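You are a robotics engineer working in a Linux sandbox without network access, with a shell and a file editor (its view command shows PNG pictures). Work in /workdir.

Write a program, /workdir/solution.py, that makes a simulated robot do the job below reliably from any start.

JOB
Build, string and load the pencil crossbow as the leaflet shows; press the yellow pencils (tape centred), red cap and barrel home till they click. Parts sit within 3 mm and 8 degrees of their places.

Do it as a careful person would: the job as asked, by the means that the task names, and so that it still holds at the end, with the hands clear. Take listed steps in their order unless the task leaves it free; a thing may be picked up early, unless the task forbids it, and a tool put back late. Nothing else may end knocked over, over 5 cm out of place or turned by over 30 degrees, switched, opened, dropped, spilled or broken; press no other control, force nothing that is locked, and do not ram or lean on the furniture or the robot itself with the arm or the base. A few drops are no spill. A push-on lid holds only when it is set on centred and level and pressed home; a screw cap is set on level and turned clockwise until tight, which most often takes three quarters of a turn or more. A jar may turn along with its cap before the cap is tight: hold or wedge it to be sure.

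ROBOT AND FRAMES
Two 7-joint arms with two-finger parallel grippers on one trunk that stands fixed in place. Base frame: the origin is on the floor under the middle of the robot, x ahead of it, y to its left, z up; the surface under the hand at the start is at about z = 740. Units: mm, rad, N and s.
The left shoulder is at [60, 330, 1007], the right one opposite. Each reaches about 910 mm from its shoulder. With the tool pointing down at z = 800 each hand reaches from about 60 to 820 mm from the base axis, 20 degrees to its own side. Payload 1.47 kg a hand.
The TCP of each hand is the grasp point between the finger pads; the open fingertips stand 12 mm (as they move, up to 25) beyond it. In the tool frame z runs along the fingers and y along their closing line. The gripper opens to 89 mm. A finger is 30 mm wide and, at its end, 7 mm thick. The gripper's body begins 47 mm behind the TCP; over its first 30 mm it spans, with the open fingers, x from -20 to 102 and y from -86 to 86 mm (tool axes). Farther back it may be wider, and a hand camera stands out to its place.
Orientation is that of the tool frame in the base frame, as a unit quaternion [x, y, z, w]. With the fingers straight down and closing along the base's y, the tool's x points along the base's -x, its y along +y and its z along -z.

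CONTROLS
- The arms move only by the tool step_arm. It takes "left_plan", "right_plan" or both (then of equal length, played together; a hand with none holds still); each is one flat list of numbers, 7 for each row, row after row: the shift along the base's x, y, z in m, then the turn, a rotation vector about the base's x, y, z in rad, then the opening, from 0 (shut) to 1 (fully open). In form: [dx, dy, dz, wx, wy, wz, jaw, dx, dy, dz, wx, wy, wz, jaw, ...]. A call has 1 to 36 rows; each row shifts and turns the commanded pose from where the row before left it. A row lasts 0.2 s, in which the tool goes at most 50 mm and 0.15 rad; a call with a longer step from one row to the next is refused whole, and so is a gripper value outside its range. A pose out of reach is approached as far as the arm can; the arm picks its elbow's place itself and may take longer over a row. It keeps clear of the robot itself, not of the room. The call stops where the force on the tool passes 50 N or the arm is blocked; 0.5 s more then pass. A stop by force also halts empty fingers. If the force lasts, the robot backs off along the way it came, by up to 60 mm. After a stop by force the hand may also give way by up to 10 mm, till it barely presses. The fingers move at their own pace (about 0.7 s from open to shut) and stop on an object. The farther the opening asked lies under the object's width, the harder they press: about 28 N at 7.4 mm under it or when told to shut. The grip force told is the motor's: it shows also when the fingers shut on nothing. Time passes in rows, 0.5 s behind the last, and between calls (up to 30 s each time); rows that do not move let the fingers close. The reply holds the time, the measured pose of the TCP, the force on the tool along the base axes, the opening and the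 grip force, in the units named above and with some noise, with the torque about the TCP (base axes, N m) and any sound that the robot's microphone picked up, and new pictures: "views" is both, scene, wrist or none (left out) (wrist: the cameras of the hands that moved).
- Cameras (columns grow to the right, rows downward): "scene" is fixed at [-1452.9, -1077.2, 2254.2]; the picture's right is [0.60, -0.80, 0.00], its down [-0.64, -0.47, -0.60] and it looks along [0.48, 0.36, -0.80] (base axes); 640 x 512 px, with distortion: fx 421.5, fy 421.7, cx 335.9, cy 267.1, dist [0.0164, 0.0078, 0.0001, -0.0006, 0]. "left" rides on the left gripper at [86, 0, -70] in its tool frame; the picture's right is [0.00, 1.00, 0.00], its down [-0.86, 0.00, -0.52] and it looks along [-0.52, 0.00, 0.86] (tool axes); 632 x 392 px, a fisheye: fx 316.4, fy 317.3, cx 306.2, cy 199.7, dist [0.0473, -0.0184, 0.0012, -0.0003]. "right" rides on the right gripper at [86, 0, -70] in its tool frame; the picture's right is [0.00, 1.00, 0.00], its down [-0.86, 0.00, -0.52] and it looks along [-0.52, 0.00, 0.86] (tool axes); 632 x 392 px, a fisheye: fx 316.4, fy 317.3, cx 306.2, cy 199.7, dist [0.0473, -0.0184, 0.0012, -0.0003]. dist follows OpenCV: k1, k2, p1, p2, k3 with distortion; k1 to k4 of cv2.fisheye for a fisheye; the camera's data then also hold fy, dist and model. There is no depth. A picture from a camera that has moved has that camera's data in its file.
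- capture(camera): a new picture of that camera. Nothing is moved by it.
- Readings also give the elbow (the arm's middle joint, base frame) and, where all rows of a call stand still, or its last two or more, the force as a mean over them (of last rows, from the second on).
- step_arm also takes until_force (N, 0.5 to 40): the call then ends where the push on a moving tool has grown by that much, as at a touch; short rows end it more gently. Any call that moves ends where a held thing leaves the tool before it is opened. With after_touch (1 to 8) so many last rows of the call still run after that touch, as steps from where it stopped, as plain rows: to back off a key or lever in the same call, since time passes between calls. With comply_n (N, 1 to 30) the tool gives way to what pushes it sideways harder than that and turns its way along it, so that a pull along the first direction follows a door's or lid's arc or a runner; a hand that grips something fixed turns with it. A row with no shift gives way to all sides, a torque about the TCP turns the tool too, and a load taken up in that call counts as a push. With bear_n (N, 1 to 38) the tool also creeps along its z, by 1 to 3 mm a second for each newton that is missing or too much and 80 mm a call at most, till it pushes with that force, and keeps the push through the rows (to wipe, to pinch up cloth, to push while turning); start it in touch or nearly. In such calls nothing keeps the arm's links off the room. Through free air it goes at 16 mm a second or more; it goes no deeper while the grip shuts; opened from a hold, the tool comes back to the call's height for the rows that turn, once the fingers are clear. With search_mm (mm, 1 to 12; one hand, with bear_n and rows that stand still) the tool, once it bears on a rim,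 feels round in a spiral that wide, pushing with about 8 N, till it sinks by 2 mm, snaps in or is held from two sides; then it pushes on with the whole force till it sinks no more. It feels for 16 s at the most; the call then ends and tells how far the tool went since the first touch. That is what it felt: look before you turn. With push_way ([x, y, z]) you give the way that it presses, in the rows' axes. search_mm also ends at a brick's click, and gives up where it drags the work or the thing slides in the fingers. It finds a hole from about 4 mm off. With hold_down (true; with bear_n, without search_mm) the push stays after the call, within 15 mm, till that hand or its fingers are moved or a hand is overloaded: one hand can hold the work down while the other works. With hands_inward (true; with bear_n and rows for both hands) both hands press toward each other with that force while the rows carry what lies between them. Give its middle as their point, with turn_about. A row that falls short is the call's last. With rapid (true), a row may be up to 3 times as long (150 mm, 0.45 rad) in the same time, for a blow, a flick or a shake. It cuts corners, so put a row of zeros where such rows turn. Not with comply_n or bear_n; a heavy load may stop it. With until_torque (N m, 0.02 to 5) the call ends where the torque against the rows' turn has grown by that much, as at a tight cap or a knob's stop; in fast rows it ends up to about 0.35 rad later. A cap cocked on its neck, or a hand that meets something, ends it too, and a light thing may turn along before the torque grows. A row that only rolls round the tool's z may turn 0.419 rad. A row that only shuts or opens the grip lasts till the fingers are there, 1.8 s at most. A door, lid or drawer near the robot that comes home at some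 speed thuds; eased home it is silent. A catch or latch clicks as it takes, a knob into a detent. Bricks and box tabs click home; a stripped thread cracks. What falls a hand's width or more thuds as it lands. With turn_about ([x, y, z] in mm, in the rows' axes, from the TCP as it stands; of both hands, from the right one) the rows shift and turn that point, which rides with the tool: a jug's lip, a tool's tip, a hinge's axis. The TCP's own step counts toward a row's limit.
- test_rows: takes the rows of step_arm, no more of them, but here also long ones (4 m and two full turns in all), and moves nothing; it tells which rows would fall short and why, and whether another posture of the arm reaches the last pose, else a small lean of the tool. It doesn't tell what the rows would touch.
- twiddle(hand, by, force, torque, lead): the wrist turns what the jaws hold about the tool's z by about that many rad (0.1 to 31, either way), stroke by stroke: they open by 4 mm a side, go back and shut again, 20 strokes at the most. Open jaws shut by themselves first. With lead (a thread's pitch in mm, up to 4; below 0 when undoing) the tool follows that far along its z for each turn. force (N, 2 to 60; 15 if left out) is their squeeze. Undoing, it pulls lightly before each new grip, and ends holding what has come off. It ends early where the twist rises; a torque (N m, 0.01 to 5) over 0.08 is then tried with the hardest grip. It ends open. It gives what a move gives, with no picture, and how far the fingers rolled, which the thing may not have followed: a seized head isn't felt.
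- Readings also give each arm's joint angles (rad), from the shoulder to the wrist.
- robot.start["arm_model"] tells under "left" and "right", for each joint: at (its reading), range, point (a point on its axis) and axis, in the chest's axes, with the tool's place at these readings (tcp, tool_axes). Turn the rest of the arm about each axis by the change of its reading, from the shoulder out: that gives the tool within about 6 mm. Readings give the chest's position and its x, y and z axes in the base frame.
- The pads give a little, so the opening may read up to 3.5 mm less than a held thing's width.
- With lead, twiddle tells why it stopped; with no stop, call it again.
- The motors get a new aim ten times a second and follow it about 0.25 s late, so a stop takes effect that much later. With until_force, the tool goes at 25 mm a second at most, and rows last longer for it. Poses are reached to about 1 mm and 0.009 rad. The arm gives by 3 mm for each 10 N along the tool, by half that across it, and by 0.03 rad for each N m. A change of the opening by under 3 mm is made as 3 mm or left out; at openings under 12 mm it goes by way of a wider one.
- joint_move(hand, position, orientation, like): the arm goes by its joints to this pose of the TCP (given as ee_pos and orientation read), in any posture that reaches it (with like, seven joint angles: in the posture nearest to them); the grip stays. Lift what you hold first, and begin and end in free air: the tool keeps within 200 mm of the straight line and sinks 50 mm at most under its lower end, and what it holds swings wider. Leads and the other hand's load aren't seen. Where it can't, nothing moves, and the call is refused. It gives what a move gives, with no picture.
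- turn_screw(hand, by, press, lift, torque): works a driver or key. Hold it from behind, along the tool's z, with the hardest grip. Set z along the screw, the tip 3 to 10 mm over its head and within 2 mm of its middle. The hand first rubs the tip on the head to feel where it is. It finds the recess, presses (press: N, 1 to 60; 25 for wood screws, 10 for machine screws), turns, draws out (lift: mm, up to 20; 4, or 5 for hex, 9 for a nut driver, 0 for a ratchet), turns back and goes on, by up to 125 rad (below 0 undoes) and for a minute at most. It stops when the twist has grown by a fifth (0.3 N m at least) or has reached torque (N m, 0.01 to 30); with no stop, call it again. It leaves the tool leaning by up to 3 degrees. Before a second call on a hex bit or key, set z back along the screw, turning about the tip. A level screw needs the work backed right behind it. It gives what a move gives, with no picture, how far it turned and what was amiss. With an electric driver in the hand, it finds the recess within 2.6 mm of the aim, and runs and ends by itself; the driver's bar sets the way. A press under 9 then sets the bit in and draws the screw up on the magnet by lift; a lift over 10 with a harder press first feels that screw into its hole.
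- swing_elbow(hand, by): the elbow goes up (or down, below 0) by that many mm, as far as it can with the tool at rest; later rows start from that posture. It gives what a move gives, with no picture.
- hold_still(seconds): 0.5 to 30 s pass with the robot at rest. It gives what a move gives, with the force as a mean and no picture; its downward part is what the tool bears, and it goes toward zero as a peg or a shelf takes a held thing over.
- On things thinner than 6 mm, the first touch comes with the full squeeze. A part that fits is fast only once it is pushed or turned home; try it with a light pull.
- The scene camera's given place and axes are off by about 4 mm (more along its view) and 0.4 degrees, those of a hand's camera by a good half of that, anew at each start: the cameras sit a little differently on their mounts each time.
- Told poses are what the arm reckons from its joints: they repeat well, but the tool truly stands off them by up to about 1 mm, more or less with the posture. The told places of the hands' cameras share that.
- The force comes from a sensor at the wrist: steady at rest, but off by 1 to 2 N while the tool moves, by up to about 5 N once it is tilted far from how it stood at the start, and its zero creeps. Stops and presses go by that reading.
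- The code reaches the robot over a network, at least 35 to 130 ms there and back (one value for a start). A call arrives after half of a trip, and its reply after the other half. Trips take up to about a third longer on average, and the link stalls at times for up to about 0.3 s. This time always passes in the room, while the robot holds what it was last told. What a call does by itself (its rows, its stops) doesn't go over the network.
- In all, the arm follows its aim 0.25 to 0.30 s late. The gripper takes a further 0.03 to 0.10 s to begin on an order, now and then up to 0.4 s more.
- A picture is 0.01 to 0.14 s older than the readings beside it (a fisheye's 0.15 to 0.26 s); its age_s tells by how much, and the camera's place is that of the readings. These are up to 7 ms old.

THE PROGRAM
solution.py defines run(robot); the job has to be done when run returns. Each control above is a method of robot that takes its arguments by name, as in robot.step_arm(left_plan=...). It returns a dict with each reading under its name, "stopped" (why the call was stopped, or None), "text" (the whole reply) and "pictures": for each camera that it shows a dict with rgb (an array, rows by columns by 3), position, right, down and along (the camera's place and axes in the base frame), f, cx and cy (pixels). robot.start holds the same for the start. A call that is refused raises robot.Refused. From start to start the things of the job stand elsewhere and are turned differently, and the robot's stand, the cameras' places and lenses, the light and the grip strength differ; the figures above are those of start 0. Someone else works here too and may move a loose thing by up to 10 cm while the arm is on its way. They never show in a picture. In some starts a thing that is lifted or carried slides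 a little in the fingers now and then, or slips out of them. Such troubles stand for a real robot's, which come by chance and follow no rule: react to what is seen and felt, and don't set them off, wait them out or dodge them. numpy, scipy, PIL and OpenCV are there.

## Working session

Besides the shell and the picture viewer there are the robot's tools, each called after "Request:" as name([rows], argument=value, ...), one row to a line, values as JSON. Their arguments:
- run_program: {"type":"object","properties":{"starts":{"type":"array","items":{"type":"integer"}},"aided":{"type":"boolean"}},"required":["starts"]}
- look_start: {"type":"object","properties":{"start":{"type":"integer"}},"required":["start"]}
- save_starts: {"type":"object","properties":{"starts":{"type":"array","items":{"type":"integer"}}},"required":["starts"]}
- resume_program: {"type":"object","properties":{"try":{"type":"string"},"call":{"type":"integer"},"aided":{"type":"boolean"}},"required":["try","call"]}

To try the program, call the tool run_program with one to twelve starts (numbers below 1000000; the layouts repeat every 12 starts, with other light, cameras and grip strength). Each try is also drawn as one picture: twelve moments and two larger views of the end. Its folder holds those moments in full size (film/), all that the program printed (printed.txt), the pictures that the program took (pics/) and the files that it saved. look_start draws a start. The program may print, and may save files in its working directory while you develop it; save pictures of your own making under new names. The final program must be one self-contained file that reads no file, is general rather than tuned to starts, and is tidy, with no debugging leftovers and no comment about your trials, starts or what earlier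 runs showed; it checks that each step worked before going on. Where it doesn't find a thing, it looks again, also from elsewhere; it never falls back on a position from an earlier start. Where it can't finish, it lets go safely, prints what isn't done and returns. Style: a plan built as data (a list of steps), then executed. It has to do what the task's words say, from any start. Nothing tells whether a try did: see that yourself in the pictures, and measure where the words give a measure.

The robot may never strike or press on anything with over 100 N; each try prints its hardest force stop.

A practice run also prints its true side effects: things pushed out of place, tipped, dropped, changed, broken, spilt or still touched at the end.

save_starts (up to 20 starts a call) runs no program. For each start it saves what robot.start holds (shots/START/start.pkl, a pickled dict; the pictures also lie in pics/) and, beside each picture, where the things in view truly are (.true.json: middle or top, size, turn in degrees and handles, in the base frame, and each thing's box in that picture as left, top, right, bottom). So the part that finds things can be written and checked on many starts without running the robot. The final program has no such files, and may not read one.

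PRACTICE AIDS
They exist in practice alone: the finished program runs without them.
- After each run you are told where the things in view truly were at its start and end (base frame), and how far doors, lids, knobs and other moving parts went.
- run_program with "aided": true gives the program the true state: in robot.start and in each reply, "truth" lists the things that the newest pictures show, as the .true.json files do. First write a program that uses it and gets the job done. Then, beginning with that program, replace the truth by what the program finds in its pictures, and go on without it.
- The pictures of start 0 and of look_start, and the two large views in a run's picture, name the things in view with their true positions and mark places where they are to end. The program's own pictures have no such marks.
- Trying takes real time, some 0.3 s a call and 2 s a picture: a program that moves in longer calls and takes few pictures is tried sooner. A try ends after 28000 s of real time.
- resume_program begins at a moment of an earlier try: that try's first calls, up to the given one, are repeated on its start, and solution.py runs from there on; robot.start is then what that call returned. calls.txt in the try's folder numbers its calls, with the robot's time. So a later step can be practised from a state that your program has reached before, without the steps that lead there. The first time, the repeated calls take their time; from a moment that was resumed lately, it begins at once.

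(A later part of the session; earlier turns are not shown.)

```bash
cd /workdir; cat src/e_arm.py src/f_cell.py
```

```text
# ---------------------------------------------------------------- moving the arms

FULL_OPENING = 89.0
SHOULDER = {"left": np.array([60.0, 330.0, 1007.0]), "right": np.array([60.0, -330.0, 1007.0])}
PARK = {hand: shift(275, 490 * side, 1060) @ turn(EZ, 180 + 37 * side) @ DOWN for hand, side in zip(HANDS, (1, -1))}
WRIST, REACH = 247.0, 730.0


def stance(T):
    """A tool pose as place, lean from the vertical (a rotation vector) and yaw."""
    axis = np.cross(-EZ, T[:3, 2])
    lean = unit(axis) * np.arctan2(np.linalg.norm(axis), -T[2, 2])
    return np.r_[T[:3, 3], lean, heading(-rotation(-lean) @ T[:3, 0])]


def from_stance(s):
    return pose(rotation(s[3:6]), s[:3]) @ turn(EZ, s[6]) @ DOWN


def leaning(yaw, toward, degrees):
    """A tool orientation whose fingers point some degrees off the vertical, toward a heading."""
    return turn(EZ, toward) @ turn(EY, -degrees) @ turn(EZ, yaw - toward) @ DOWN


def between(stances, mm, rad):
    """Poses along straight legs through the stances, no farther apart than the given steps."""
    poses = []
    for a, b in zip(stances, stances[1:]):
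        d = b - a
        turning = np.hypot(np.linalg.norm(d[3:6]), np.radians(d[6]) * (1 + 0.3 * np.linalg.norm(a[3:6] + b[3:6])))
        count = int(np.ceil(max(np.linalg.norm(d[:3]) / mm, turning / rad, 1e-3)))
        poses += [from_stance(a + d * (k + 1) / count) for k in range(count)]
    return poses


class Chain:
    """An arm's joints, for choosing postures with the elbow up and room left in every joint."""

    def __init__(self, start, hand):
        self.hand, model = hand, start["arm_model"][hand]
        chest = pose(np.array(start["chest axes"], float).T, start["chest position"])
        self.at, self.range = np.array(model["at"]), np.array(model["range"])
        self.points, self.axes = apply(chest, model["point"]), unit(np.array(model["axis"]) @ chest[:3, :3].T)
        self.tool = chest @ pose(Rotation.from_matrix(np.array(model["tool_axes"]).T).as_matrix(), model["tcp"])

    def forward(self, joints):
        """The tool's pose, and the joints' points and axes."""
        T, points, axes = np.eye(4), [], []
        for point, axis, change in zip(self.points, self.axes, joints - self.at):
            points.append(apply(T, point))
            axes.append(T[:3, :3] @ axis)
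            R = rotation(axis * change)
            T = T @ pose(R, point - R @ point)
        return T @ self.tool, np.array(points), np.array(axes)

    def links(self, joints):
        """Points along the arm from the elbow to the hand."""
        T, points, _ = self.forward(joints)
        line = [points[3], points[5], apply(T, [0, 0, -WRIST]), points[6]]
        return np.vstack([np.linspace(a, b, 10) for a, b in zip(line, line[1:])])

    def posture(self, target):
        """Elbow-up joint angles for a tool pose, or None where it lies at or beyond the arm's limits."""
        offset = apply(target, [0, 0, -WRIST]) - SHOULDER[self.hand]
        if np.linalg.norm(offset) > REACH:
            return None
        side = -1 if self.hand == "left" else 1
        joints, free = np.array([side * np.radians(heading(offset)), 0.2, 0, 2, 0, 1, 0]), [0, 1, 3, 4, 5, 6]
        for _ in range(30):
            T, points, axes = self.forward(joints)
            miss = twist_between(T, target) * [1, 1, 1, 300, 300, 300]
            if np.linalg.norm(miss) < 0.5:
                joints[6] = np.radians(wrap(np.degrees(joints[6])))
                spare = np.ptp(self.range, axis=1) / 2 - np.abs(joints - self.range.mean(1))
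                return joints if joints[3] > 0.3 and abs(joints[5]) > 0.2 and spare.min() > 0.15 else None
            J = np.hstack([np.cross(axes, T[:3, 3] - points), 300 * axes])[free].T
            step = np.linalg.solve(J.T @ J + 30 * np.eye(6), J.T @ miss)
            joints[free] += step / max(1, np.abs(step).max() / 0.5)
        return None


class Arm:
    """One arm with its gripper and camera. Poses are the tool's true ones, as far as they are known."""

    def __init__(self, rig, hand):
        self.rig, self.hand = rig, hand
        self.mount = Mount(self.reading(), rig.robot.start["pictures"][hand])
        self.chain = Chain(rig.robot.start, hand)
        self.jaw = FULL_OPENING
        self.load, self.width = None, 0.0

    def read(self, name):
        return np.array(self.rig.reply[f"{self.hand}_{name}"], float)

    def reading(self):
        return pose(Rotation.from_quat(self.read("orientation")).as_matrix(), self.read("ee_pos"))

    def tool(self):
        return self.mount.true_tool(self.reading())

    def opening(self):
        return float(self.read("opening"))

    def force(self):
        return self.read("contact_force")

    def joints(self):
        return self.read("joint angles")

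    def bearing(self, point):
        return heading(point - SHOULDER[self.hand])

    def stances(self, targets):
        """The stances from here through the targets, each yaw taken the way that the last joint can go."""
        side = 1 if self.hand == "left" else -1
        path = [stance(self.tool())]
        middle = path[0][6] - self.bearing(path[0][:3]) - side * np.degrees(self.joints()[6])
        for T in targets:
            s = stance(T)
            centre = middle + self.bearing(s[:3])
            short = path[-1][6] + wrap(s[6] - path[-1][6])
            s[6] = short if abs(short - path[-1][6]) < 12 or abs(short - centre) < 180 else centre + wrap(s[6] - centre)
            path.append(s)
        return path

    def row(self, twist):
        return np.r_[twist[:3] / 1000, twist[3:], self.jaw / FULL_OPENING]

    def rows(self, poses):
        return [self.row(twist_between(a, b)) for a, b in zip([self.tool()] + poses, poses)]

    def still(self, count):
        return [self.row(np.zeros(6))] * count

    def plan(self, rows):
        return {self.hand + "_plan": [float(x) for row in rows for x in row]}

    def reaches(self, targets):
        """Whether the arm can go through all the targets from where it is."""
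        rows = self.rows(between(self.stances(targets), 150, 0.45))
        try:
            return "every row is in reach" in self.rig.robot.test_rows(**self.plan(rows[:36]))["text"]
        except self.rig.robot.Refused:
            return False

    def play(self, rows, **options):
        """Sends rows. Gives the reason why they were stopped, if they were."""
        for k in range(0, len(rows), 36):
            self.rig.take(self.rig.robot.step_arm(**self.plan(rows[k:k + 36]), **options))
            if self.rig.reply["stopped"]:
                break
        return self.rig.reply["stopped"]

    def move(self, *targets, mm=45.0, rad=0.135, rest=0, **options):
        return self.play(self.rows(between(self.stances(targets), mm, rad)) + self.still(rest), **options)

    def swing(self, T, joints):
        """Goes to a pose in free air by the joints. Tells whether it got there."""
        told = self.mount.reading_for(T)
        try:
            self.rig.take(self.rig.robot.joint_move(
                hand=self.hand, position=told[:3, 3].tolist(), like=joints.tolist(),
                orientation=Rotation.from_matrix(told[:3, :3]).as_quat().tolist()))
        except self.rig.robot.Refused as refusal:
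            log("   refused", refusal)
            return False
        return self.at(T)

    def at(self, T):
        distance, degrees = apart(self.tool(), T)
        return distance < 6 and degrees < 4

    def settle(self, target, within=0.25):
        """Creeps up to a nearby pose until the readings agree with it."""
        for _ in range(4):
            if max(apart(self.tool(), target)) < within:
                break
            self.move(target, mm=10, rest=1)

    def lift(self, by, **options):
        return self.move(raised(self.tool(), by), mm=15, **options)

    def feel(self):
        self.play(self.still(3))
        return self.force()

    def set_jaw(self, opening):
        if opening != self.jaw:
            self.jaw = opening
            self.play(self.still(2))

    def look(self):
        picture = self.rig.robot.capture(camera=self.hand)["pictures"][self.hand]
        return View(self.hand, self.mount, picture, self.read("ee_pos"), self.opening())


class Rig:
    """The robot, its last readings and the clicks that it has heard."""

    def __init__(self, robot):
        self.robot, self.reply, self.clicks = robot, robot.start, 0
        self.arms = {hand: Arm(self, hand) for hand in HANDS}

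    def take(self, reply):
        self.reply = reply
        self.clicks += any(word in str(reply.get("heard")) for word in ("snap", "click"))
        if "passed its limit" in str(reply["stopped"]):
            raise Failure("a hand ran into something")

    def other(self, arm):
        return self.arms["left" if arm.hand == "right" else "right"]
# ---------------------------------------------------------------- knowing the table, and getting about over it

# x, y, z and yaw of the hands' views of the whole table
SURVEY = {"left": [(330, 400, 990, 36), (560, 400, 1045, 32), (560, 130, 1045, 2), (330, 130, 990, 0)],
          "right": [(330, -340, 990, -26), (560, -340, 1045, -25), (560, -100, 1045, 0), (330, -80, 990, 0)]}
# Views of one point: turn and lean of the hand, then the point's polar angle, side angle and distance from the camera
CALIBRATION = [(0, 0, 20, 0, 200), (0, 25, 25, 0, 170), (55, 0, 30, 20, 150), (115, 0, 35, -15, 150), (175, 0, 35, 10, 150)]
CLOSE_UP = [(0, 0, 18, -28, 165), (0, 0, 18, 28, 165), (0, 0, 40, 0, 165)]
ROD_VIEWS = [(0, 0, 24, -22, 195), (0, 0, 24, 22, 195)]
CHECK_VIEWS = [(0, 0, 22, -25, 160), (0, 0, 22, 25, 160)]
SEARCH_ORDER = ("saddle", "cap", "tip", "yellow", "green", "barrel", "dart", "peg", "band")
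# Margins round the boards, along x and y: where the parts are laid out, and where the table ends
LAID_OUT, TABLE_TOP = (-15, 200, -130, 60), (-25, 260, -170, 120)
WALL = 305.0  # from the middle of the rack to the wall on its left, at the least
SLIDING = (5, 5, 0.01, 1e-4, 1e-4, 0.04)


def around(point, reach):
    return point[0] - reach, point[0] + reach, point[1] - reach, point[1] + reach


def lifted(hand, T, z):
    """A tool pose brought up to a height, and in toward the shoulder as far as the arm's reach asks."""
    T = raised(T, max(z - T[2, 3], 0))
    wrist = apply(T, [0, 0, -WRIST]) - SHOULDER[hand]
    excess = np.linalg.norm(wrist[:2]) - np.sqrt(max((REACH - 8) ** 2 - wrist[2] ** 2, 0))
    return shift(*-unit(wrist[:2]) * max(excess, 0)) @ T


class Cell:
    """What is known of the things on the table: the furniture, the loose parts and those that are built in."""

    def __init__(self, robot, kinds):
        self.rig = Rig(robot)
        self.arms = self.rig.arms
        self.kinds = kinds
        self.furniture, self.built, self.loose = {}, {}, []
        self.decoys, self.spoilt = [], []
        self.surveys = self.misses = self.attempt = self.clicks = 0
        self.holder = self.combed = self.unverified = None

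    def bodies(self, without=()):
        return [b for b in [*self.furniture.values(), *self.built.values(), *self.loose] if b not in without]

    def jig(self):
        return self.furniture["jig"].T

    def move_furniture(self, kind, T):
        log("      moved", kind, rel(self.furniture[kind].T, T))
        for part in self.built.values() if kind == "jig" else ():
            part.T = T @ inverse(self.jig()) @ part.T
        self.furniture[kind].T = T

    # ------------------------------------------------------------ free room

    def room(self, arm, T, opening, limit=12.0, load=None, without=(), alone=False):
        """How far the hand at a pose, with its load, is from all else, up to a limit. Alone, it has no other hand to mind."""
        obstacles, other = self.bodies(without), self.rig.other(arm)
        wall = self.furniture["rack"].T[1, 3] + WALL if "rack" in self.furniture else np.inf
        if not alone:
            obstacles += [Body(shape, other.tool()) for shape in hand_shapes(other.opening())]
        for mover in [Body(shape, T) for shape in hand_shapes(opening)] + ([Body(load.shape, T @ load.T)] if load else []):
            limit = min(clearance(mover, obstacles, limit), wall - apply(mover.T, mover.shape.corners)[:, 1].max())
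            if limit < 0:
                break
        return limit

    def free(self, arm, poses, margin):
        """Whether the hand can go through poses, keeping as much of a margin as it has at their ends."""
        def room(T):
            return self.room(arm, T, arm.opening(), margin, arm.load)

        least = min(room(arm.tool()), max(room(poses[-1]), 1.0)) - 1
        return all(room(T) > least for T in poses)

    # ------------------------------------------------------------ travel

    def follow(self, arm, path, margin=14, **pace):
        """Goes along straight legs, if they are free and in reach. Tells whether it got to their end."""
        if not self.free(arm, between(arm.stances(path), 12, 0.1), margin) or not arm.reaches(path):
            return False
        arm.move(*path, rest=2, **pace)
        self.check_load(arm)
        return arm.at(path[-1])

    def glide(self, arm, target):
        here = arm.tool()
        near = apart(here, target)[0] < 200 or arm.load
        low = max(here[2, 3], target[2, 3], TABLE + 80)
        paths = [[lifted(arm.hand, here, z), lifted(arm.hand, target, z), target] for z in low + np.array([0, 20, 40, 70, 110])]
        return any(self.follow(arm, path) for path in [[target]] * bool(near) + paths)

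    def swing(self, arm, target):
        for z in TABLE + np.array([140, 210, 290]):
            start, end = lifted(arm.hand, arm.tool(), z), lifted(arm.hand, target, z)
            joints = arm.chain.posture(end)
            if joints is None:
                continue
            if not arm.at(start):
                arm.move(start)
                self.check_load(arm)
            if self.free(arm, [arm.chain.forward(q)[0] for q in np.linspace(arm.joints(), joints, 40)], 25):
                arrived = arm.swing(end, joints)
                self.check_load(arm)
                if arrived:
                    return self.follow(arm, [target])
        return False

    def travel(self, arm, target, opening=None):
        """Takes a hand through free air to a pose: by the joints where it is far, but low down with a load."""
        other = self.rig.other(arm)
        if self.holder is None and target is not PARK[arm.hand]:
            self.park(other)
        if opening is not None and opening < arm.jaw and self.room(arm, arm.tool(), opening) > 3:
            arm.set_jaw(opening)
        distance, degrees = apart(arm.tool(), target)
        ways = [self.glide, self.swing] if arm.load or distance < 250 and degrees < 45 else [self.swing, self.glide]
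        if not any(way(arm, target) for way in ways):
            log("   no direct way", stance(arm.tool()), stance(target))
            if not self.swing(arm, PARK[arm.hand]) or not any(way(arm, target) for way in ways):
                self.misses += 1
                raise Failure(f"the {arm.hand} hand found no way to its aim")
        if opening is not None:
            arm.set_jaw(opening)

    def park(self, arm):
        if not arm.at(PARK[arm.hand]):
            self.travel(arm, PARK[arm.hand])

    def check_load(self, arm):
        """Where the load has left the fingers, notes where to look for it."""
        if arm.load and arm.opening() < 0.5 * arm.width:
            part, arm.load = Part(arm.load.kind, arm.tool() @ arm.load.T), None
            part.T = raised(part.T, TABLE + 15 - part.middle()[2])
            self.loose.append(part)
            raise Failure(f"the {part.kind} slipped out of the fingers")

    # ------------------------------------------------------------ looking

    def viewpoint(self, arm, point, yaw, lean, polar, side, distance):
        """A tool pose that is free and in reach, from which the camera sees a point as nearly as it can the way asked."""
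        ray = unit([-np.sin(np.radians(polar)), np.tan(np.radians(side)), np.cos(np.radians(polar))])
        for farther, more in sorted(itertools.product((0, 20, 45), (0, 10, 20, 30)), key=sum):
            R = leaning(yaw, arm.bearing(point), lean + more)
            T = shift(*point - apply(R, arm.mount.place()[:3, 3] + (distance + farther) * ray)) @ R
            if self.room(arm, T, FULL_OPENING, 16) > 15 and self.room(arm, T, arm.jaw, 5) > 4 and arm.chain.posture(T) is not None:
                return T
        return None

    def inspect(self, arm, point, wishes, yaws=None):
        """Pictures of a point. After a miss they are taken from another side."""
        if self.holder is None:
            self.park(self.rig.other(arm))
        side = 1 if arm.hand == "left" else -1
        if yaws is None:
            yaws = arm.bearing(point) + 180 + np.array([0, 110, -110, 55, -55, 150, -150])
            if np.linalg.norm(arm.tool()[:3, 3] - point) < 150:
                yaws = np.r_[stance(arm.tool())[6], yaws]
        choices = ([self.viewpoint(arm, point, yaw + side * wish[0], *wish[1:]) for wish in wishes] for yaw in np.roll(yaws, -self.misses))
        best = []
        for poses in choices:
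            best = max(best, [T for T in poses if T is not None], key=len)
            if len(best) == len(wishes):
                break
        if not best:
            raise Failure("a place can't be seen from anywhere")
        views = []
        for T in best:
            self.travel(arm, T, FULL_OPENING)
            views.append(arm.look())
        return views

    def refit(self, kind, views, screens=(), reach=3):
        """Finds a piece of furniture again near where it was. Tells whether it was there."""
        known = self.furniture[kind]
        body, screens = Part(kind, known.T, SLIDING), self.bodies([known]) + list(screens)
        align(body, views, grid(reach, reach, 0), screens, most=400)
        fit([body], views, (4, 3, 2, 1.5), screens)
        log("      refit", kind, round(body.score, 2), round(body.support))
        if body.score > 0.42 and body.support > 40:
            self.move_furniture(kind, body.T)
            return True
        return False

    def survey(self):
        """Looks over the whole table, and finds the furniture and the parts that are missing."""
        views = []
        for hand, places in SURVEY.items():
            for x, y, z, yaw in places:
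                self.travel(self.arms[hand], shift(x, y, z) @ turn(EZ, yaw) @ DOWN, FULL_OPENING)
                views.append(self.arms[hand].look())
            learn_wood(views[-len(places):])
        for kind in BOARDS + ("leaflet",):
            if kind not in self.furniture:
                self.furniture[kind] = find_furniture(kind, views, self.bodies())
                log("   furniture", kind, self.furniture[kind].middle(), round(heading(self.furniture[kind].T[:3, 0]), 1), round(self.furniture[kind].score, 2))
            elif kind in BOARDS and not self.refit(kind, views, reach=8):
                self.move_furniture(kind, find_furniture(kind, views, [b for b in self.furniture.values() if b.kind != kind]).T)
        if not self.surveys:
            self.calibrate()
            for kind in BOARDS[1:]:
                self.refit(kind, views)
        self.spot_parts(views)
        self.surveys += 1

    def calibrate(self):
        point, views = apply(self.jig(), [-10, 0, 55]), []
        for hand, side in (("right", -1), ("left", 1)):
            arm = self.arms[hand]
            views += self.inspect(arm, point, CALIBRATION, [arm.bearing(point) + side * a for a in (30, 50, 75)])
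        jig = calibrate(Part("jig", self.jig(), ON_TABLE), views)
        log("   calibrated", round(jig.score, 2), [arm.mount.error for arm in self.arms.values()])
        if jig.score < 0.6 or any(np.abs(arm.mount.error / Mount.SPREAD).max() > 5 for arm in self.arms.values()):
            self.furniture = {}
            for arm in self.arms.values():
                arm.mount.error = np.zeros_like(Mount.SPREAD)
            raise Failure("the jig was not made out")
        self.move_furniture("jig", jig.T)

    def span(self, boards, margins):
        """The least and most x, and then y, of some boards with margins around them."""
        corners = np.vstack([apply(self.furniture[board].T, SHAPES[board].corners) for board in boards])
        return np.c_[corners.min(0), corners.max(0)][:2].ravel() + margins

    def spot_parts(self, views):
        """Looks for the parts that are missing: at first where they are laid out, later all over the table."""
        for kind in SEARCH_ORDER:
            area, heights = self.span(BOARDS, TABLE_TOP), (25, 17, 5, 33, 45, 57, 69)
            if not self.surveys:
                area, heights = (self.span(["rack"], 0), [25]) if kind in RODS else (self.span(BOARDS, LAID_OUT), [17])
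            for _ in range(self.kinds.count(kind) - sum(part.kind == kind for part in self.bodies())):
                known = self.bodies() + [d for d in self.decoys if d.kind == kind][-3:]
                spots = sight(kind, views, area, known, heights, 5 if kind == "peg" else 3 if self.surveys else 1)
                part = identify(kind, spots, views, self.bodies(), False)
                self.loose += [part] if part else []

    def make_out(self, guess, views, reach):
        """The part at or near a guess in close pictures, or None."""
        known, spot = self.bodies([guess]) + [arm.load for arm in self.arms.values() if arm.load], guess.spot()
        area = np.clip(around(spot[:3, 3], reach), *self.span(BOARDS, TABLE_TOP).reshape(2, 2).repeat(2, 0).T) + [-4, 4, -4, 4]
        spots = sight(guess.kind, views, area, known, range(5, 76, 7))
        if guess.colour in HUES and guess.kind not in RODS:
            spots = [focused(sighted, guess.colour, views) for sighted in spots]
        if not spots or guess.colour == "rough" and apart(spots[0], spot)[0] > 5:
            spots.append(spot)
        part = identify(guess.kind, spots, views, known, True, guess.T)
        least = LEAST_MERIT[guess.kind] - 0.03 * min(self.misses, 4)
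        return part if part and part.convincing() and part.merit > least else None

    def study(self, guess, arm):
        """Takes a close look at a loose part, and at those next to it. Gives the part as it truly lies, or None."""
        for _ in range(3):
            point = guess.middle()
            if guess.kind in RODS:
                aslant = sorted(heading(guess.T[:3, 0]) + np.arange(45, 360, 90), key=lambda yaw: -abs(wrap(yaw - arm.bearing(point))))
                views = self.inspect(arm, point, ROD_VIEWS, aslant)
            else:
                views = self.inspect(arm, point, CLOSE_UP)
            for kind in BOARDS:
                if gap(guess, self.furniture[kind], 40) < 40:
                    self.refit(kind, views)
            part = self.make_out(guess, views, 18)
            if part is None or part.merit < LEAST_MERIT[part.kind] + 0.12:
                part = max(filter(None, [part, self.make_out(guess, views, 140)]), key=lambda part: part.merit, default=None)
            self.loose.remove(guess)
            if part is None:
                self.decoys.append(guess)
                self.misses += 1
                return None
            self.loose.append(part)
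            if np.linalg.norm(part.middle() - point) < 30:
                break
            guess = part
        for other in [other for other in self.loose if other is not part and gap(part, other, 26) < 26]:
            seen = self.make_out(other, views, 12) or other
            other.T, other.score = seen.T, seen.score
            if gap(part, other, 0) < -3:
                self.loose.remove(other)
        log("   studied", part.kind, part.middle(), "tilt", round(angle(part.T[:3, 2], EZ), 1), "yaw", round(heading(part.T[:3, 0]), 1), round(part.score, 2), TRUTH(part))
        return part

    def locate(self, kind, hands, near, besides=None):
        """A loose part of a kind, freshly studied: the one nearest to a point."""
        for _ in range(7):
            guesses = [part for part in self.loose if part.kind == kind and part is not besides]
            if not guesses:
                self.survey()
                continue
            guess = min(guesses, key=lambda part: np.linalg.norm(part.middle() - near))
            part = self.study(guess, self.handiest(guess.middle(), hands))
            if part:
                return part
        raise Failure(f"no {kind} was found")

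    def handiest(self, point, hands=HANDS):
        """The arm that reaches a point best, those named being preferred."""
        return self.arms[min(HANDS, key=lambda h: np.linalg.norm((point - SHOULDER[h])[:2]) - 250 * (h in hands))]
```

```bash
cd /workdir; cat src/g_grasp.py
```

```text
# ---------------------------------------------------------------- choosing a grip

# Pairs of faces to grip by: their middle, the axis across them, their distance and their half sizes.
# A part is built in only by the pairs that close along its y.
FACES = {
    "saddle": [((0, 0, 9.75), 1, 28, (14, 0, 9.75))],
    "cap": [((0, 0, 4.6), 1, 34.2, (17.1, 0, 4.6)), ((19.05, 0, 7.55), 0, 72.3, (0, 7.4, 3))],
    "band": [((0, 0, 0), 1, 21.8, (7.1, 0, 6.1)), ((0, 0, 0), 0, 14.2, (0, 10.9, 6.1))],
    "peg": [((0, 0, 0), 1, 21.7, (12.8, 0, 6.1)), ((-8.25, 0, 12.25), 0, 71.9, (0, 4.65, 8.5))],
    "tip": [((0, 0, 0), 1, 23, (11.5, 0, 6.7)), ((0, 0, 0), 0, 23, (0, 11.5, 6.7)), ((5, 0, 0), 2, 13.4, (6, 11.5, 0))],
    "yellow": [((x, 0, 0), 1, 8, (12, 0, 1.5)) for x in (-72, 72, -75, 75, -58, 58, 0)],
    "green": [((x, 0, 0), 1, 8, (12, 0, 1.5)) for x in (15, 8, 22, -50, -72)],
    "barrel": [((x, 0, 0), 1, 8, (12, 0, 1.5)) for x in (0, 3, 25)],
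    "dart": [((-19, 0, 0), 1, 3, (12, 0, 1))],
}
MOST_LEAN = 62
APPROACH = 35.0
RELEASE = 6.0
SQUASH = {"tip": 0.35}  # the share of its width by which a part may give in a grip

Grip = collections.namedtuple("Grip", "tool width cost")
# The poses that a part has to be held in, the last being where it is let go, from at most `drop` above it.
Seat = collections.namedtuple("Seat", "poses hands drop cost")
Choice = collections.namedtuple("Choice", "cost arm part T grip opening seat drop")


@functools.lru_cache(None)
def grips(kind, final):
    """Tool poses in a part's frame. They cost more the less of the faces the pads cover."""
    found = []
    depths = (5, 4, 3.5, 3, 2.3) if kind in RODS else (7, 5.5, 4, 2.5, 1, -0.5, -2, -4)
    sides = (0,) if kind in RODS + ("saddle",) else (0, 3, -3, 6, -6, 10, -10)
    for rank, (centre, axis, width, half) in enumerate(FACES[kind]):
        if final and axis != 1:
            continue
        y, end = np.eye(3)[axis], fingertip(width)
        face = centre + np.unique(grid(1, 1, 1, step=0.25) * half, axis=0)
        for sign, pitch in itertools.product((1, -1), np.arange(0, 360, 7.5)):
            z = apply(turn(y, pitch), EX if axis == 2 else -EZ)
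            base = pose(np.c_[np.cross(sign * y, z), sign * y, z], centre)
            local = apply(inverse(base), face)
            for depth, side in itertools.product(depths, sides):
                covered = np.mean((np.abs(local[:, 0] - side) < 14.2) & (local[:, 2] < depth - 1.2))
                if covered > 0.3:
                    cost = 2.5 * (1 - covered) + 0.04 * abs(side) + 0.1 * rank + (5 - depth) / width * (kind in RODS)
                    tape_unseen = kind == "yellow" and apply(inverse(base), np.zeros(3))[0] < -20
                    found.append(Grip(base @ shift(side, 0, depth - end), width, cost + 1.5 * tape_unseen))
    return found


def release_opening(width):
    return max(width + RELEASE, 14.0)


def effort(hand, tools, drop=0.0):
    """How awkward each of many tool poses is for a hand, and how far its last joint is turned in them."""
    lean = np.degrees(np.arccos(np.clip(-tools[:, 2, 2], -1, 1)))
    wrist = tools[:, :3, 3] - WRIST * tools[:, :3, 2] - SHOULDER[hand]
    stretch, roll = np.linalg.norm(wrist, axis=1), wrap(heading(tools[:, :3, 0].T) - heading(wrist.T))
    cost = (lean / 25) ** 2 + (np.maximum(stretch - 660, 0) / 55) ** 2 + ramp(np.abs(roll), 145, 165)
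    lowest = (tools[:, 2, :3] @ palm(30).corners.T).min(1) + tools[:, 2, 3] + drop
    return np.where((lean > MOST_LEAN) | (stretch > REACH) | (lowest < TABLE), np.inf, cost), roll


def choose(cell, part, seats, options, symmetries=None, usable=lambda index: True):
    """The best hand and grip with which to take a part and bring it to one of the seats, or None."""
    tools, widths, costs = (np.array(column) for column in zip(*options))
    poses = [part.T @ S for S in symmetries or SYMMETRIES[part.kind]]
    ranked = []
    for h, hand in enumerate(HANDS):
        for p, T in enumerate(poses):
            taking, roll = effort(hand, T @ tools)
            for failed in cell.spoilt:
                taking += 2 * (np.abs((T @ tools - failed)[:, :3] * [30, 30, 30, 1]).max((1, 2)) < 4)
            index = np.flatnonzero(taking < np.inf)
            for s, seat in enumerate(seats):
                if hand in seat.hands:
                    placing, last_roll = effort(hand, seat.poses[-1] @ tools[index], seat.drop)
                    turning = np.abs(last_roll - roll[index]) / (120 if part.kind == "tip" else 400)
                    total = costs[index] + taking[index] + 1.5 * placing + turning + seat.cost
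                    ranked.append(np.c_[total, np.tile([h, p, s], (len(index), 1)), index][total < np.inf])
    ranked = np.vstack(ranked + [np.zeros((0, 5))])

    @functools.lru_cache(None)
    def take(h, p, g):
        """The further cost of the opening and the room at the part, and that opening."""
        arm, T = cell.arms[HANDS[h]], raised(poses[p] @ tools[g], 1.5 * (part.kind in RODS))
        best = None
        for extra, play in ((0, 11), (0.3, 7), (0.8, 4.5)):
            opening = min(max(widths[g] + play, 14), FULL_OPENING)
            room = cell.room(arm, T, opening, 3, alone=True)
            if room > 1 and all(cell.room(arm, T @ shift(z=-back), opening, 3, alone=True) > 1 for back in (12, 24, APPROACH)):
                best = min(best or (np.inf,), (extra + 0.3 * (3 - room), opening))
            if room >= 3:
                break
        if best and cell.room(arm, T, widths[g], 3, without=[part], alone=True) > 1.6 * (part.kind in RODS):
            if all(arm.chain.posture(U) is not None for U in (T, T @ shift(z=-APPROACH))):
                return best
        return None

    @functools.lru_cache(None)
    def put(h, s, g):
        """The further cost of the drop and the room at the seat, and that drop."""
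        arm, held = cell.arms[HANDS[h]], [T @ tools[g] for T in seats[s].poses]
        for drop in np.arange(0, seats[s].drop + 0.1):
            room = 3
            for T in held[::-1]:
                room = cell.room(arm, raised(T, drop), release_opening(widths[g]), room, without=[part], alone=True) if room > 0 else room
            if room > (0.3 if drop else 1):
                if all(arm.chain.posture(T) is not None for T in held + [raised(held[0], 30)]):
                    return 0.25 * drop + 0.3 * (3 - room) * (drop == 0), drop
                break
        return None

    best = None
    for cost, *indices in ranked[np.argsort(ranked[:, 0])]:
        if best and cost > best.cost - 0.05 or put.cache_info().currsize > 2500:
            break
        h, p, s, g = map(int, indices)
        if take(h, p, g) and put(h, s, g):
            cost += take(h, p, g)[0] + put(h, s, g)[0]
            if (best is None or cost < best.cost) and usable(s):
                best = Choice(cost, cell.arms[HANDS[h]], part, poses[p], options[g], take(h, p, g)[1], seats[s], put(h, s, g)[1])
    log("   choose", part.kind, len(options), len(ranked), take.cache_info().currsize, put.cache_info().currsize, DESCRIBE(best))
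    return best


# ---------------------------------------------------------------- taking and letting go

def last_look(cell, arm, part, T):
    """How far sideways a part lies from the pose at which it is about to be gripped."""
    view, screens = arm.look(), cell.bodies([part])
    seen, rod = Part(part.kind, T, (1, 1, 1, 0.003, 0.003, 0.003)), part.kind in RODS
    align(seen, [view], apply(pose(T[:3, :3]), grid(0, 4, 0)) if rod else grid(4, 4, 0), screens, most=None)
    for _ in range(2):
        fit([seen], [view], (3, 2, 1.5), screens, settle=False)
        ray = seen.middle() - view.eye()
        seen.T = shift(*ray * (T - seen.T)[2, 3] / ray[2]) @ seen.T
    offset = (seen.T - T)[:3, 3]
    log("   last look", rel(T, seen.T), round(seen.score, 2), round(part.score, 2))
    if seen.score < 0.5 * part.score or np.linalg.norm(offset) > 5:
        raise Failure(f"the {part.kind} is not where it was")
    return offset - rod * T[:3, 0] * (offset @ T[:3, 0])


def pick(cell, choice, lift=30):
    """Grips a part, after a last look at it, and lifts it."""
    arm, part, grip = choice.arm, choice.part, choice.grip
    cell.travel(arm, choice.T @ grip.tool @ shift(z=-APPROACH), choice.opening)
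    target = shift(*last_look(cell, arm, part, choice.T)) @ choice.T @ grip.tool
    if not arm.move(target @ shift(z=-9), mm=5, until_force=3):
        arm.move(target, mm=1.5, until_force=3, rest=1)
    short = inverse(target) @ arm.tool()
    if short[2, 3] > -2.2:
        arm.settle(target @ shift(z=min(short[2, 3], 0) * bool(arm.rig.reply["stopped"])), 0.35)
        arm.set_jaw(0)
    log("   picked", rel(target, arm.tool()), "opening", arm.opening(), "width", grip.width, "force", arm.force())
    play = min(2.5, grip.width / 2)
    if arm.jaw or not -max(play, SQUASH.get(part.kind, 0) * grip.width) < arm.opening() - grip.width < play:
        cell.spoilt.append(target)
        arm.set_jaw(choice.opening)
        arm.move(target @ shift(z=-APPROACH), mm=10)
        raise Failure(f"the fingers did not get hold of the {part.kind}")
    miss = (inverse(arm.tool()) @ target)[:3, 3]
    arm.load, arm.width = Part(part.kind, shift(miss[0], 0, miss[2]) @ inverse(grip.tool), hand=arm.hand), grip.width
    cell.loose.remove(part)
    if lift:
        start = arm.tool()
        stopped = arm.move(raised(start, 12), mm=3, until_force=6)
        cell.check_load(arm)
        if stopped and arm.tool()[2, 3] < start[2, 3] + 8:
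            arm.move(start, mm=3)
            let_go(cell, arm)
            raise Failure(f"the {part.kind} is stuck")
        arm.lift(lift - 12)
        cell.check_load(arm)


def let_go(cell, arm):
    """Opens the fingers a little and draws them up. Gives the part, where it was left."""
    cell.check_load(arm)
    part, arm.load = Part(arm.load.kind, arm.tool() @ arm.load.T), None
    cell.loose.append(part)
    arm.set_jaw(release_opening(arm.width))
    arm.lift(APPROACH)
    return part


def holding(arm, T):
    """The tool pose that puts the load at a pose."""
    return T @ inverse(arm.load.T)


def sight_load(cell, arm):
    """Finds the jig, and how the load sits in the fingers, in one picture. Gives that view."""
    view, load = arm.look(), arm.load
    if not cell.refit("jig", [view], [load]) and not cell.refit("jig", [view], [load], reach=12):
        raise Failure("the jig is not where it was")
    steady = Part(load.kind, load.T, (0.8, 0.15, 0.25, 0.002, 0.004, 0.002), arm.hand)
    if load.kind not in RODS:
        align(steady, [view], grid(2, 0, 0, step=0.25), most=None)
    fit([steady], [view], (3, 2, 1.5), settle=False)
    pivot, slid = shift(z=fingertip(arm.width) - 5), []
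    for pitch in (0, 5, -5, 11, -11, 18, -18, 26, -26):
        slid.append(Part(load.kind, pivot @ turn(EY, pitch) @ inverse(pivot) @ load.T, (3, 0.15, 1.5, 0.002, 0.05, 0.002), arm.hand))
        slid[-1].agreement = align(slid[-1], [view], grid(10, 0, 8) + [0, 0, 3], most=None)
    slid = [fit([part], [view], (4, 3, 2, 1.5), settle=False) for part in sorted(slid, key=lambda part: -part.agreement)[:3]]
    slid = max(slid, key=lambda part: part.score)
    log("   in hand", rel(load.T, steady.T), round(steady.score, 2), "slid", rel(load.T, slid.T), round(slid.score, 2), TRUTH(Part(load.kind, arm.tool() @ steady.T)))
    best = slid if slid.score > steady.score + 0.15 else steady
    if best.score < 0.9 * LEAST_SCORE["peg" if load.kind in RODS else load.kind]:
        raise Failure(f"the {load.kind} does not sit in the fingers as it should")
    arm.load = best
    return view


def lower(cell, arm, T, below=1.0):
    """Sets the load down gently at a pose, or on whatever it meets before."""
    target = holding(arm, T)
    if not arm.move(raised(target, 7), mm=3, until_force=4):
        arm.settle(raised(target, 7))
        arm.move(raised(target, -below), mm=1, until_force=2)
    log("   lowered", rel(T, arm.tool() @ arm.load.T), arm.rig.reply["stopped"] and "touch")
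    cell.check_load(arm)


# ---------------------------------------------------------------- setting a part down to take it anew

def free_places(cell, part):
    """Two places on the tray with room around them, the better first."""
    tray = cell.furniture["tray"]
    places = apply(tray.T, grid(60, 90, 0, step=15) + [0, 0, BOARD])
    things = [apply(b.T, b.shape.skin) for b in cell.loose if b is not part]
    things = np.vstack(things + [apply(tray.T, np.vstack(tray.shape.pieces[1:]))])
    room = np.linalg.norm(places[:, None, :2] - things[:, :2], axis=2).min(1)
    stretch = np.linalg.norm(places[:, None, :2] - [s[:2] for s in SHOULDER.values()], axis=2).max(1)
    places = places[np.argsort(0.1 * stretch - np.minimum(room, 80))]
    return [places[0], next(place for place in places if np.linalg.norm(place - places[0]) > 70)]


def resting_on(kind, R, place):
    """The pose of a part that touches a level top, with its middle over a place."""
    R = pose(R[:3, :3])
    return shift(*place - np.r_[apply(R, SHAPES[kind].centre)[:2], apply(R, SHAPES[kind].corners)[:, 2].min()]) @ R


def staging_seats(cell, part):
    """Seats from which a part could be taken better: upright, about to fall upright, or at least nearer to upright."""
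    tilt = min(angle(part.T[:3, :3] @ S[:3, 2], EZ) for S in SYMMETRIES[part.kind])
    stands = [(np.eye(4), 0)] + [(turn(axis, a), 1 + (a / 14) ** 2) for axis in (EX, EY) for a in (-27, -14, 14, 27) if tilt > 40]
    stands += [(R, 25) for R in resting_attitudes(part.kind) if 40 < angle(R[:3, 2], EZ) < tilt - 30 and part.kind not in RODS]
    seats = []
    for (rank, place), (R, cost), yaw in itertools.product(enumerate(free_places(cell, part)), stands, range(0, 360, 30)):
        T = resting_on(part.kind, turn(EZ, yaw) @ R, place)
        if clearance(Part(part.kind, raised(T, 4)), cell.bodies([part]), 3) >= 3:
            seats.append(Seat([T], HANDS, 0, cost + 0.3 * rank))
    return seats


def set_down(cell, arm, T):
    cell.travel(arm, holding(arm, raised(T, 20)))
    lower(cell, arm, T, 3)
    return let_go(cell, arm)


def restage(cell, part, seat):
    """Moves a part to where it can be taken for its seat."""
    @functools.lru_cache(None)
    def leads_on(index):
        T = seats[index].poses[0]
        if seats[index].cost > 20:
            return True
        foot = np.r_[apply(T, part.shape.centre)[:2], Part(part.kind, T).heights()[0]]
        staged = Part(part.kind, resting_on(part.kind, turn(EZ, heading(T[:3, 0])), foot))
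        cell.loose[cell.loose.index(part)] = staged
        onward = choose(cell, staged, [seat], grips(part.kind, True))
        cell.loose[cell.loose.index(staged)] = part
        return onward is not None and onward.cost < 5

    seats = staging_seats(cell, part)
    choice = choose(cell, part, seats, grips(part.kind, False), usable=leads_on)
    if choice is None:
        cell.misses += 1
        raise Failure(f"the {part.kind} can't be gripped as it lies")
    pick(cell, choice)
    return set_down(cell, choice.arm, choice.seat.poses[0])


def fetch(cell, part, seat):
    """Takes a loose part with a grip that suits its seat, setting it down on the way if need be."""
    for attempt in range(5):
        choice = choose(cell, part, [seat], grips(part.kind, True))
        if choice and (choice.cost < 6 + 2 * attempt or part.kind == "tip"):
            pick(cell, choice)
            return choice
        if part.kind == "tip":
            break
        part = cell.locate(part.kind, seat.hands, restage(cell, part, seat).middle())
    raise Failure(f"no grip on the {part.kind} suits its seat")


# ---------------------------------------------------------------- the tips and their string
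#
# A string that is pinched against a tip's side ends up wound round the bow. So a tip is only taken for building in
# where it stands with the string running straight out between the fingers.

RING = np.array([-5.45, 0, 18.8])
STRING = 150.0  # from ring to ring when it is straight but not stretched
HANG = 170.0  # from the ring of a held tip down to the foot of the one that hangs from it
LANDING, WAITING = (-78, -58, JIG_TOP), (-133, -63, JIG_TOP)  # where the second tip stands on the jig, at first and turned


def twin(cell, part):
    other = next((other for other in cell.bodies([part]) if other.kind == "tip"), None)
    if other is None:
        raise Failure("the other tip was not found")
    return other


def upright(part):
    return angle(part.T[:3, 2], EZ) < 20


def ring_at(R, point):
    """The pose of a tip whose ring is at a point."""
    return pose(R[:3, :3], point - R[:3, :3] @ RING)


def string_way(part, other):
    """The heading of the straight line to the other tip, counted from a tip's mouth."""
    return heading(apply(inverse(part.T) @ other.T, RING) - RING)


def arc(centre, bearings, slope, length):
    """Points round a centre, from bearing to bearing, at a slope above it."""
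    legs = [np.linspace(a, a + wrap(b - a), 2 + int(abs(wrap(b - a)) / 25)) for a, b in zip(bearings, bearings[1:])]
    return [centre + apply(turn(EZ, b) @ turn(EY, -slope), [length, 0, 0]) for b in np.concatenate(legs)]


def carry_slowly(cell, arm, poses):
    """Carries the load through poses along straight legs, so that the string is led."""
    path = [lifted(arm.hand, holding(arm, T), 0) for T in poses[:-1]] + [holding(arm, poses[-1])]
    if not cell.follow(arm, path, 4, mm=14, rad=0.09):
        turned = lifted(arm.hand, pose(path[0][:3, :3], arm.tool()[:3, 3]), arm.tool()[2, 3] + 20)
        joints = arm.chain.posture(turned)
        if joints is None or not arm.swing(turned, joints) or not cell.follow(arm, path, 2, mm=14, rad=0.09):
            raise Failure("the string can't be led that way")


def lead(cell, arm, bearings, slope, T):
    """Leads the held tip round the mounted one to a pose, facing it, with the string straight and above the work."""
    anchor = apply(twin(cell, arm.load).T, RING)
    bearings = [heading(apply(arm.tool() @ arm.load.T, RING) - anchor)] + [heading(cell.jig()[:3, 0]) + b for b in bearings]
    carry_slowly(cell, arm, [ring_at(turn(EZ, heading(anchor - p)), p) for p in arc(anchor, bearings, slope, STRING - 3)] + [T])


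def stand_twin(cell, arm, R, place):
    """Lets the loose tip hang from the held one, which rights it and frees its string, and stands it on a place."""
    other, held = twin(cell, arm.load), arm.tool() @ arm.load.T
    ring, high = apply(other.T, RING), TABLE + 95 + HANG
    rising = [np.r_[apply(held, RING)[:2], max(ring[2] + 75, held[2, 3] + 25)], ring + 120 * EZ, np.r_[ring[:2], high]]
    rising += 20 * unit((place - ring) * [1, 1, 0])
    above = lifted(arm.hand, holding(arm, ring_at(R, np.r_[place[:2], high])), 0) @ arm.load.T
    carry_slowly(cell, arm, [ring_at(held, point) for point in rising] + [above])
    other.T = ring_at(np.eye(4), place + 25.5 * EZ)
    arm.play(arm.still(12))
    arm.move(holding(arm, ring_at(R, place + (HANG - 25) * EZ)), mm=6, rest=2)
    cell.check_load(arm)
    return other


def spread_out(cell, arm, R, place):
    """Lays the held tip down well away from the loose one, however short that one hangs."""
    way = unit(arm.tool()[:3, 0] * [1, 1, 0])
    T = resting_on("tip", R, place - 70 * way)
    carry_slowly(cell, arm, [ring_at(R, place + 50 * way + HANG * EZ), raised(T, 40)])
    lower(cell, arm, T, 3)
    twin(cell, let_go(cell, arm)).T = resting_on("tip", np.eye(4), place + 20 * way)
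    cell.combed = None


def comb(cell, arm):
    """Stands the loose tip on the tray, and lays the held one down behind its shut end."""
    R, place = arm.tool() @ arm.load.T, apply(cell.furniture["tray"].T, [0, 0, BOARD])
    other, yaw, views = stand_twin(cell, arm, R, place), stance(arm.tool())[6], []
    for bearings in ((yaw - 60, yaw - 60), (yaw - 60, yaw + 60)):
        carry_slowly(cell, arm, [ring_at(R, point) for point in arc(apply(other.T, RING), bearings, 62, 120)])
        views.append(arm.look())
    found = cell.make_out(other, views, 45)
    log("   stood", found and (found.middle() - place, round(angle(found.T[:3, 2], EZ)), round(heading(found.T[:3, 0])), round(found.score, 2), TRUTH(found)))
    if found is None or not upright(found) or found.heights()[0] > place[2] + 5:
        return spread_out(cell, arm, R, place)
    other.T, behind = found.T, heading(found.T[:3, 0]) + 172
    ring = apply(other.T, RING)
    T = resting_on("tip", R, np.r_[arc(ring, (behind, behind), 0, 95)[0][:2], place[2]])
    points = arc(ring, (yaw + 60, behind), 62, 125) + arc(ring, (behind, behind), 35, 122)
    carry_slowly(cell, arm, [ring_at(R, point) for point in points] + [raised(T, 40)])
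    lower(cell, arm, T, 3)
    let_go(cell, arm)
    cell.combed = other.middle()


def waiting_pose(cell, part):
    """The second tip's pose on the jig, facing the mounted one."""
    place = apply(cell.jig(), WAITING)
    return resting_on("tip", turn(EZ, heading(apply(twin(cell, part).T, RING) - place)), place)


def set_waiting(cell, arm):
    """Stands the second tip on the jig, having drawn the string off the shut end of the first."""
    T = waiting_pose(cell, arm.load)
    lead(cell, arm, (190, 171), 30, raised(T, 15))
    lower(cell, arm, T, 3)
    cell.combed = let_go(cell, arm).middle()


def pin_grips(part, other):
    """Grips on an upright tip's pin, with which it can be turned while its string passes under the fingertips."""
    grasp = shift(RING[0], 0, 14) @ turn(EZ, string_way(part, other))
    leans = [(0, 0)] + [(toward, 10) for toward in range(0, 360, 60)]
    return [Grip(grasp @ leaning(yaw, *lean) @ shift(z=-fingertip(6)), 6.2, abs(np.sin(np.radians(yaw))))
            for yaw in range(0, 360, 15) for lean in leans]


def take_by_pin(cell, part):
    choice = choose(cell, part, [Seat([waiting_pose(cell, part)], HANDS, 0, 0)], pin_grips(part, twin(cell, part)))
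    if choice:
        pick(cell, choice, 55)
    return choice and choice.arm


def take_anyhow(cell, parts):
    """Takes whichever of the loose tips is the easier to hold over the tray as it lies, if possible clear of its string."""
    place, choices = apply(cell.furniture["tray"].T, [0, 0, BOARD + 25]), []
    for part, other in (parts, parts[::-1]):
        string = unit(apply(inverse(part.T) @ other.T, RING) - RING)
        options = [grip._replace(cost=grip.cost + 1 + abs(grip.tool[:3, 1] @ string)) for grip in grips("tip", False)]
        options += pin_grips(part, other) * bool(upright(part))
        choices.append(choose(cell, part, [Seat([resting_on("tip", part.T, place)], HANDS, 0, 0)], options))
    choice = min(filter(None, choices), key=lambda c: c.cost, default=None)
    if choice is None:
        cell.misses += 1
        raise Failure("neither tip can be gripped as it lies")
    pick(cell, choice)
    return choice.arm
```

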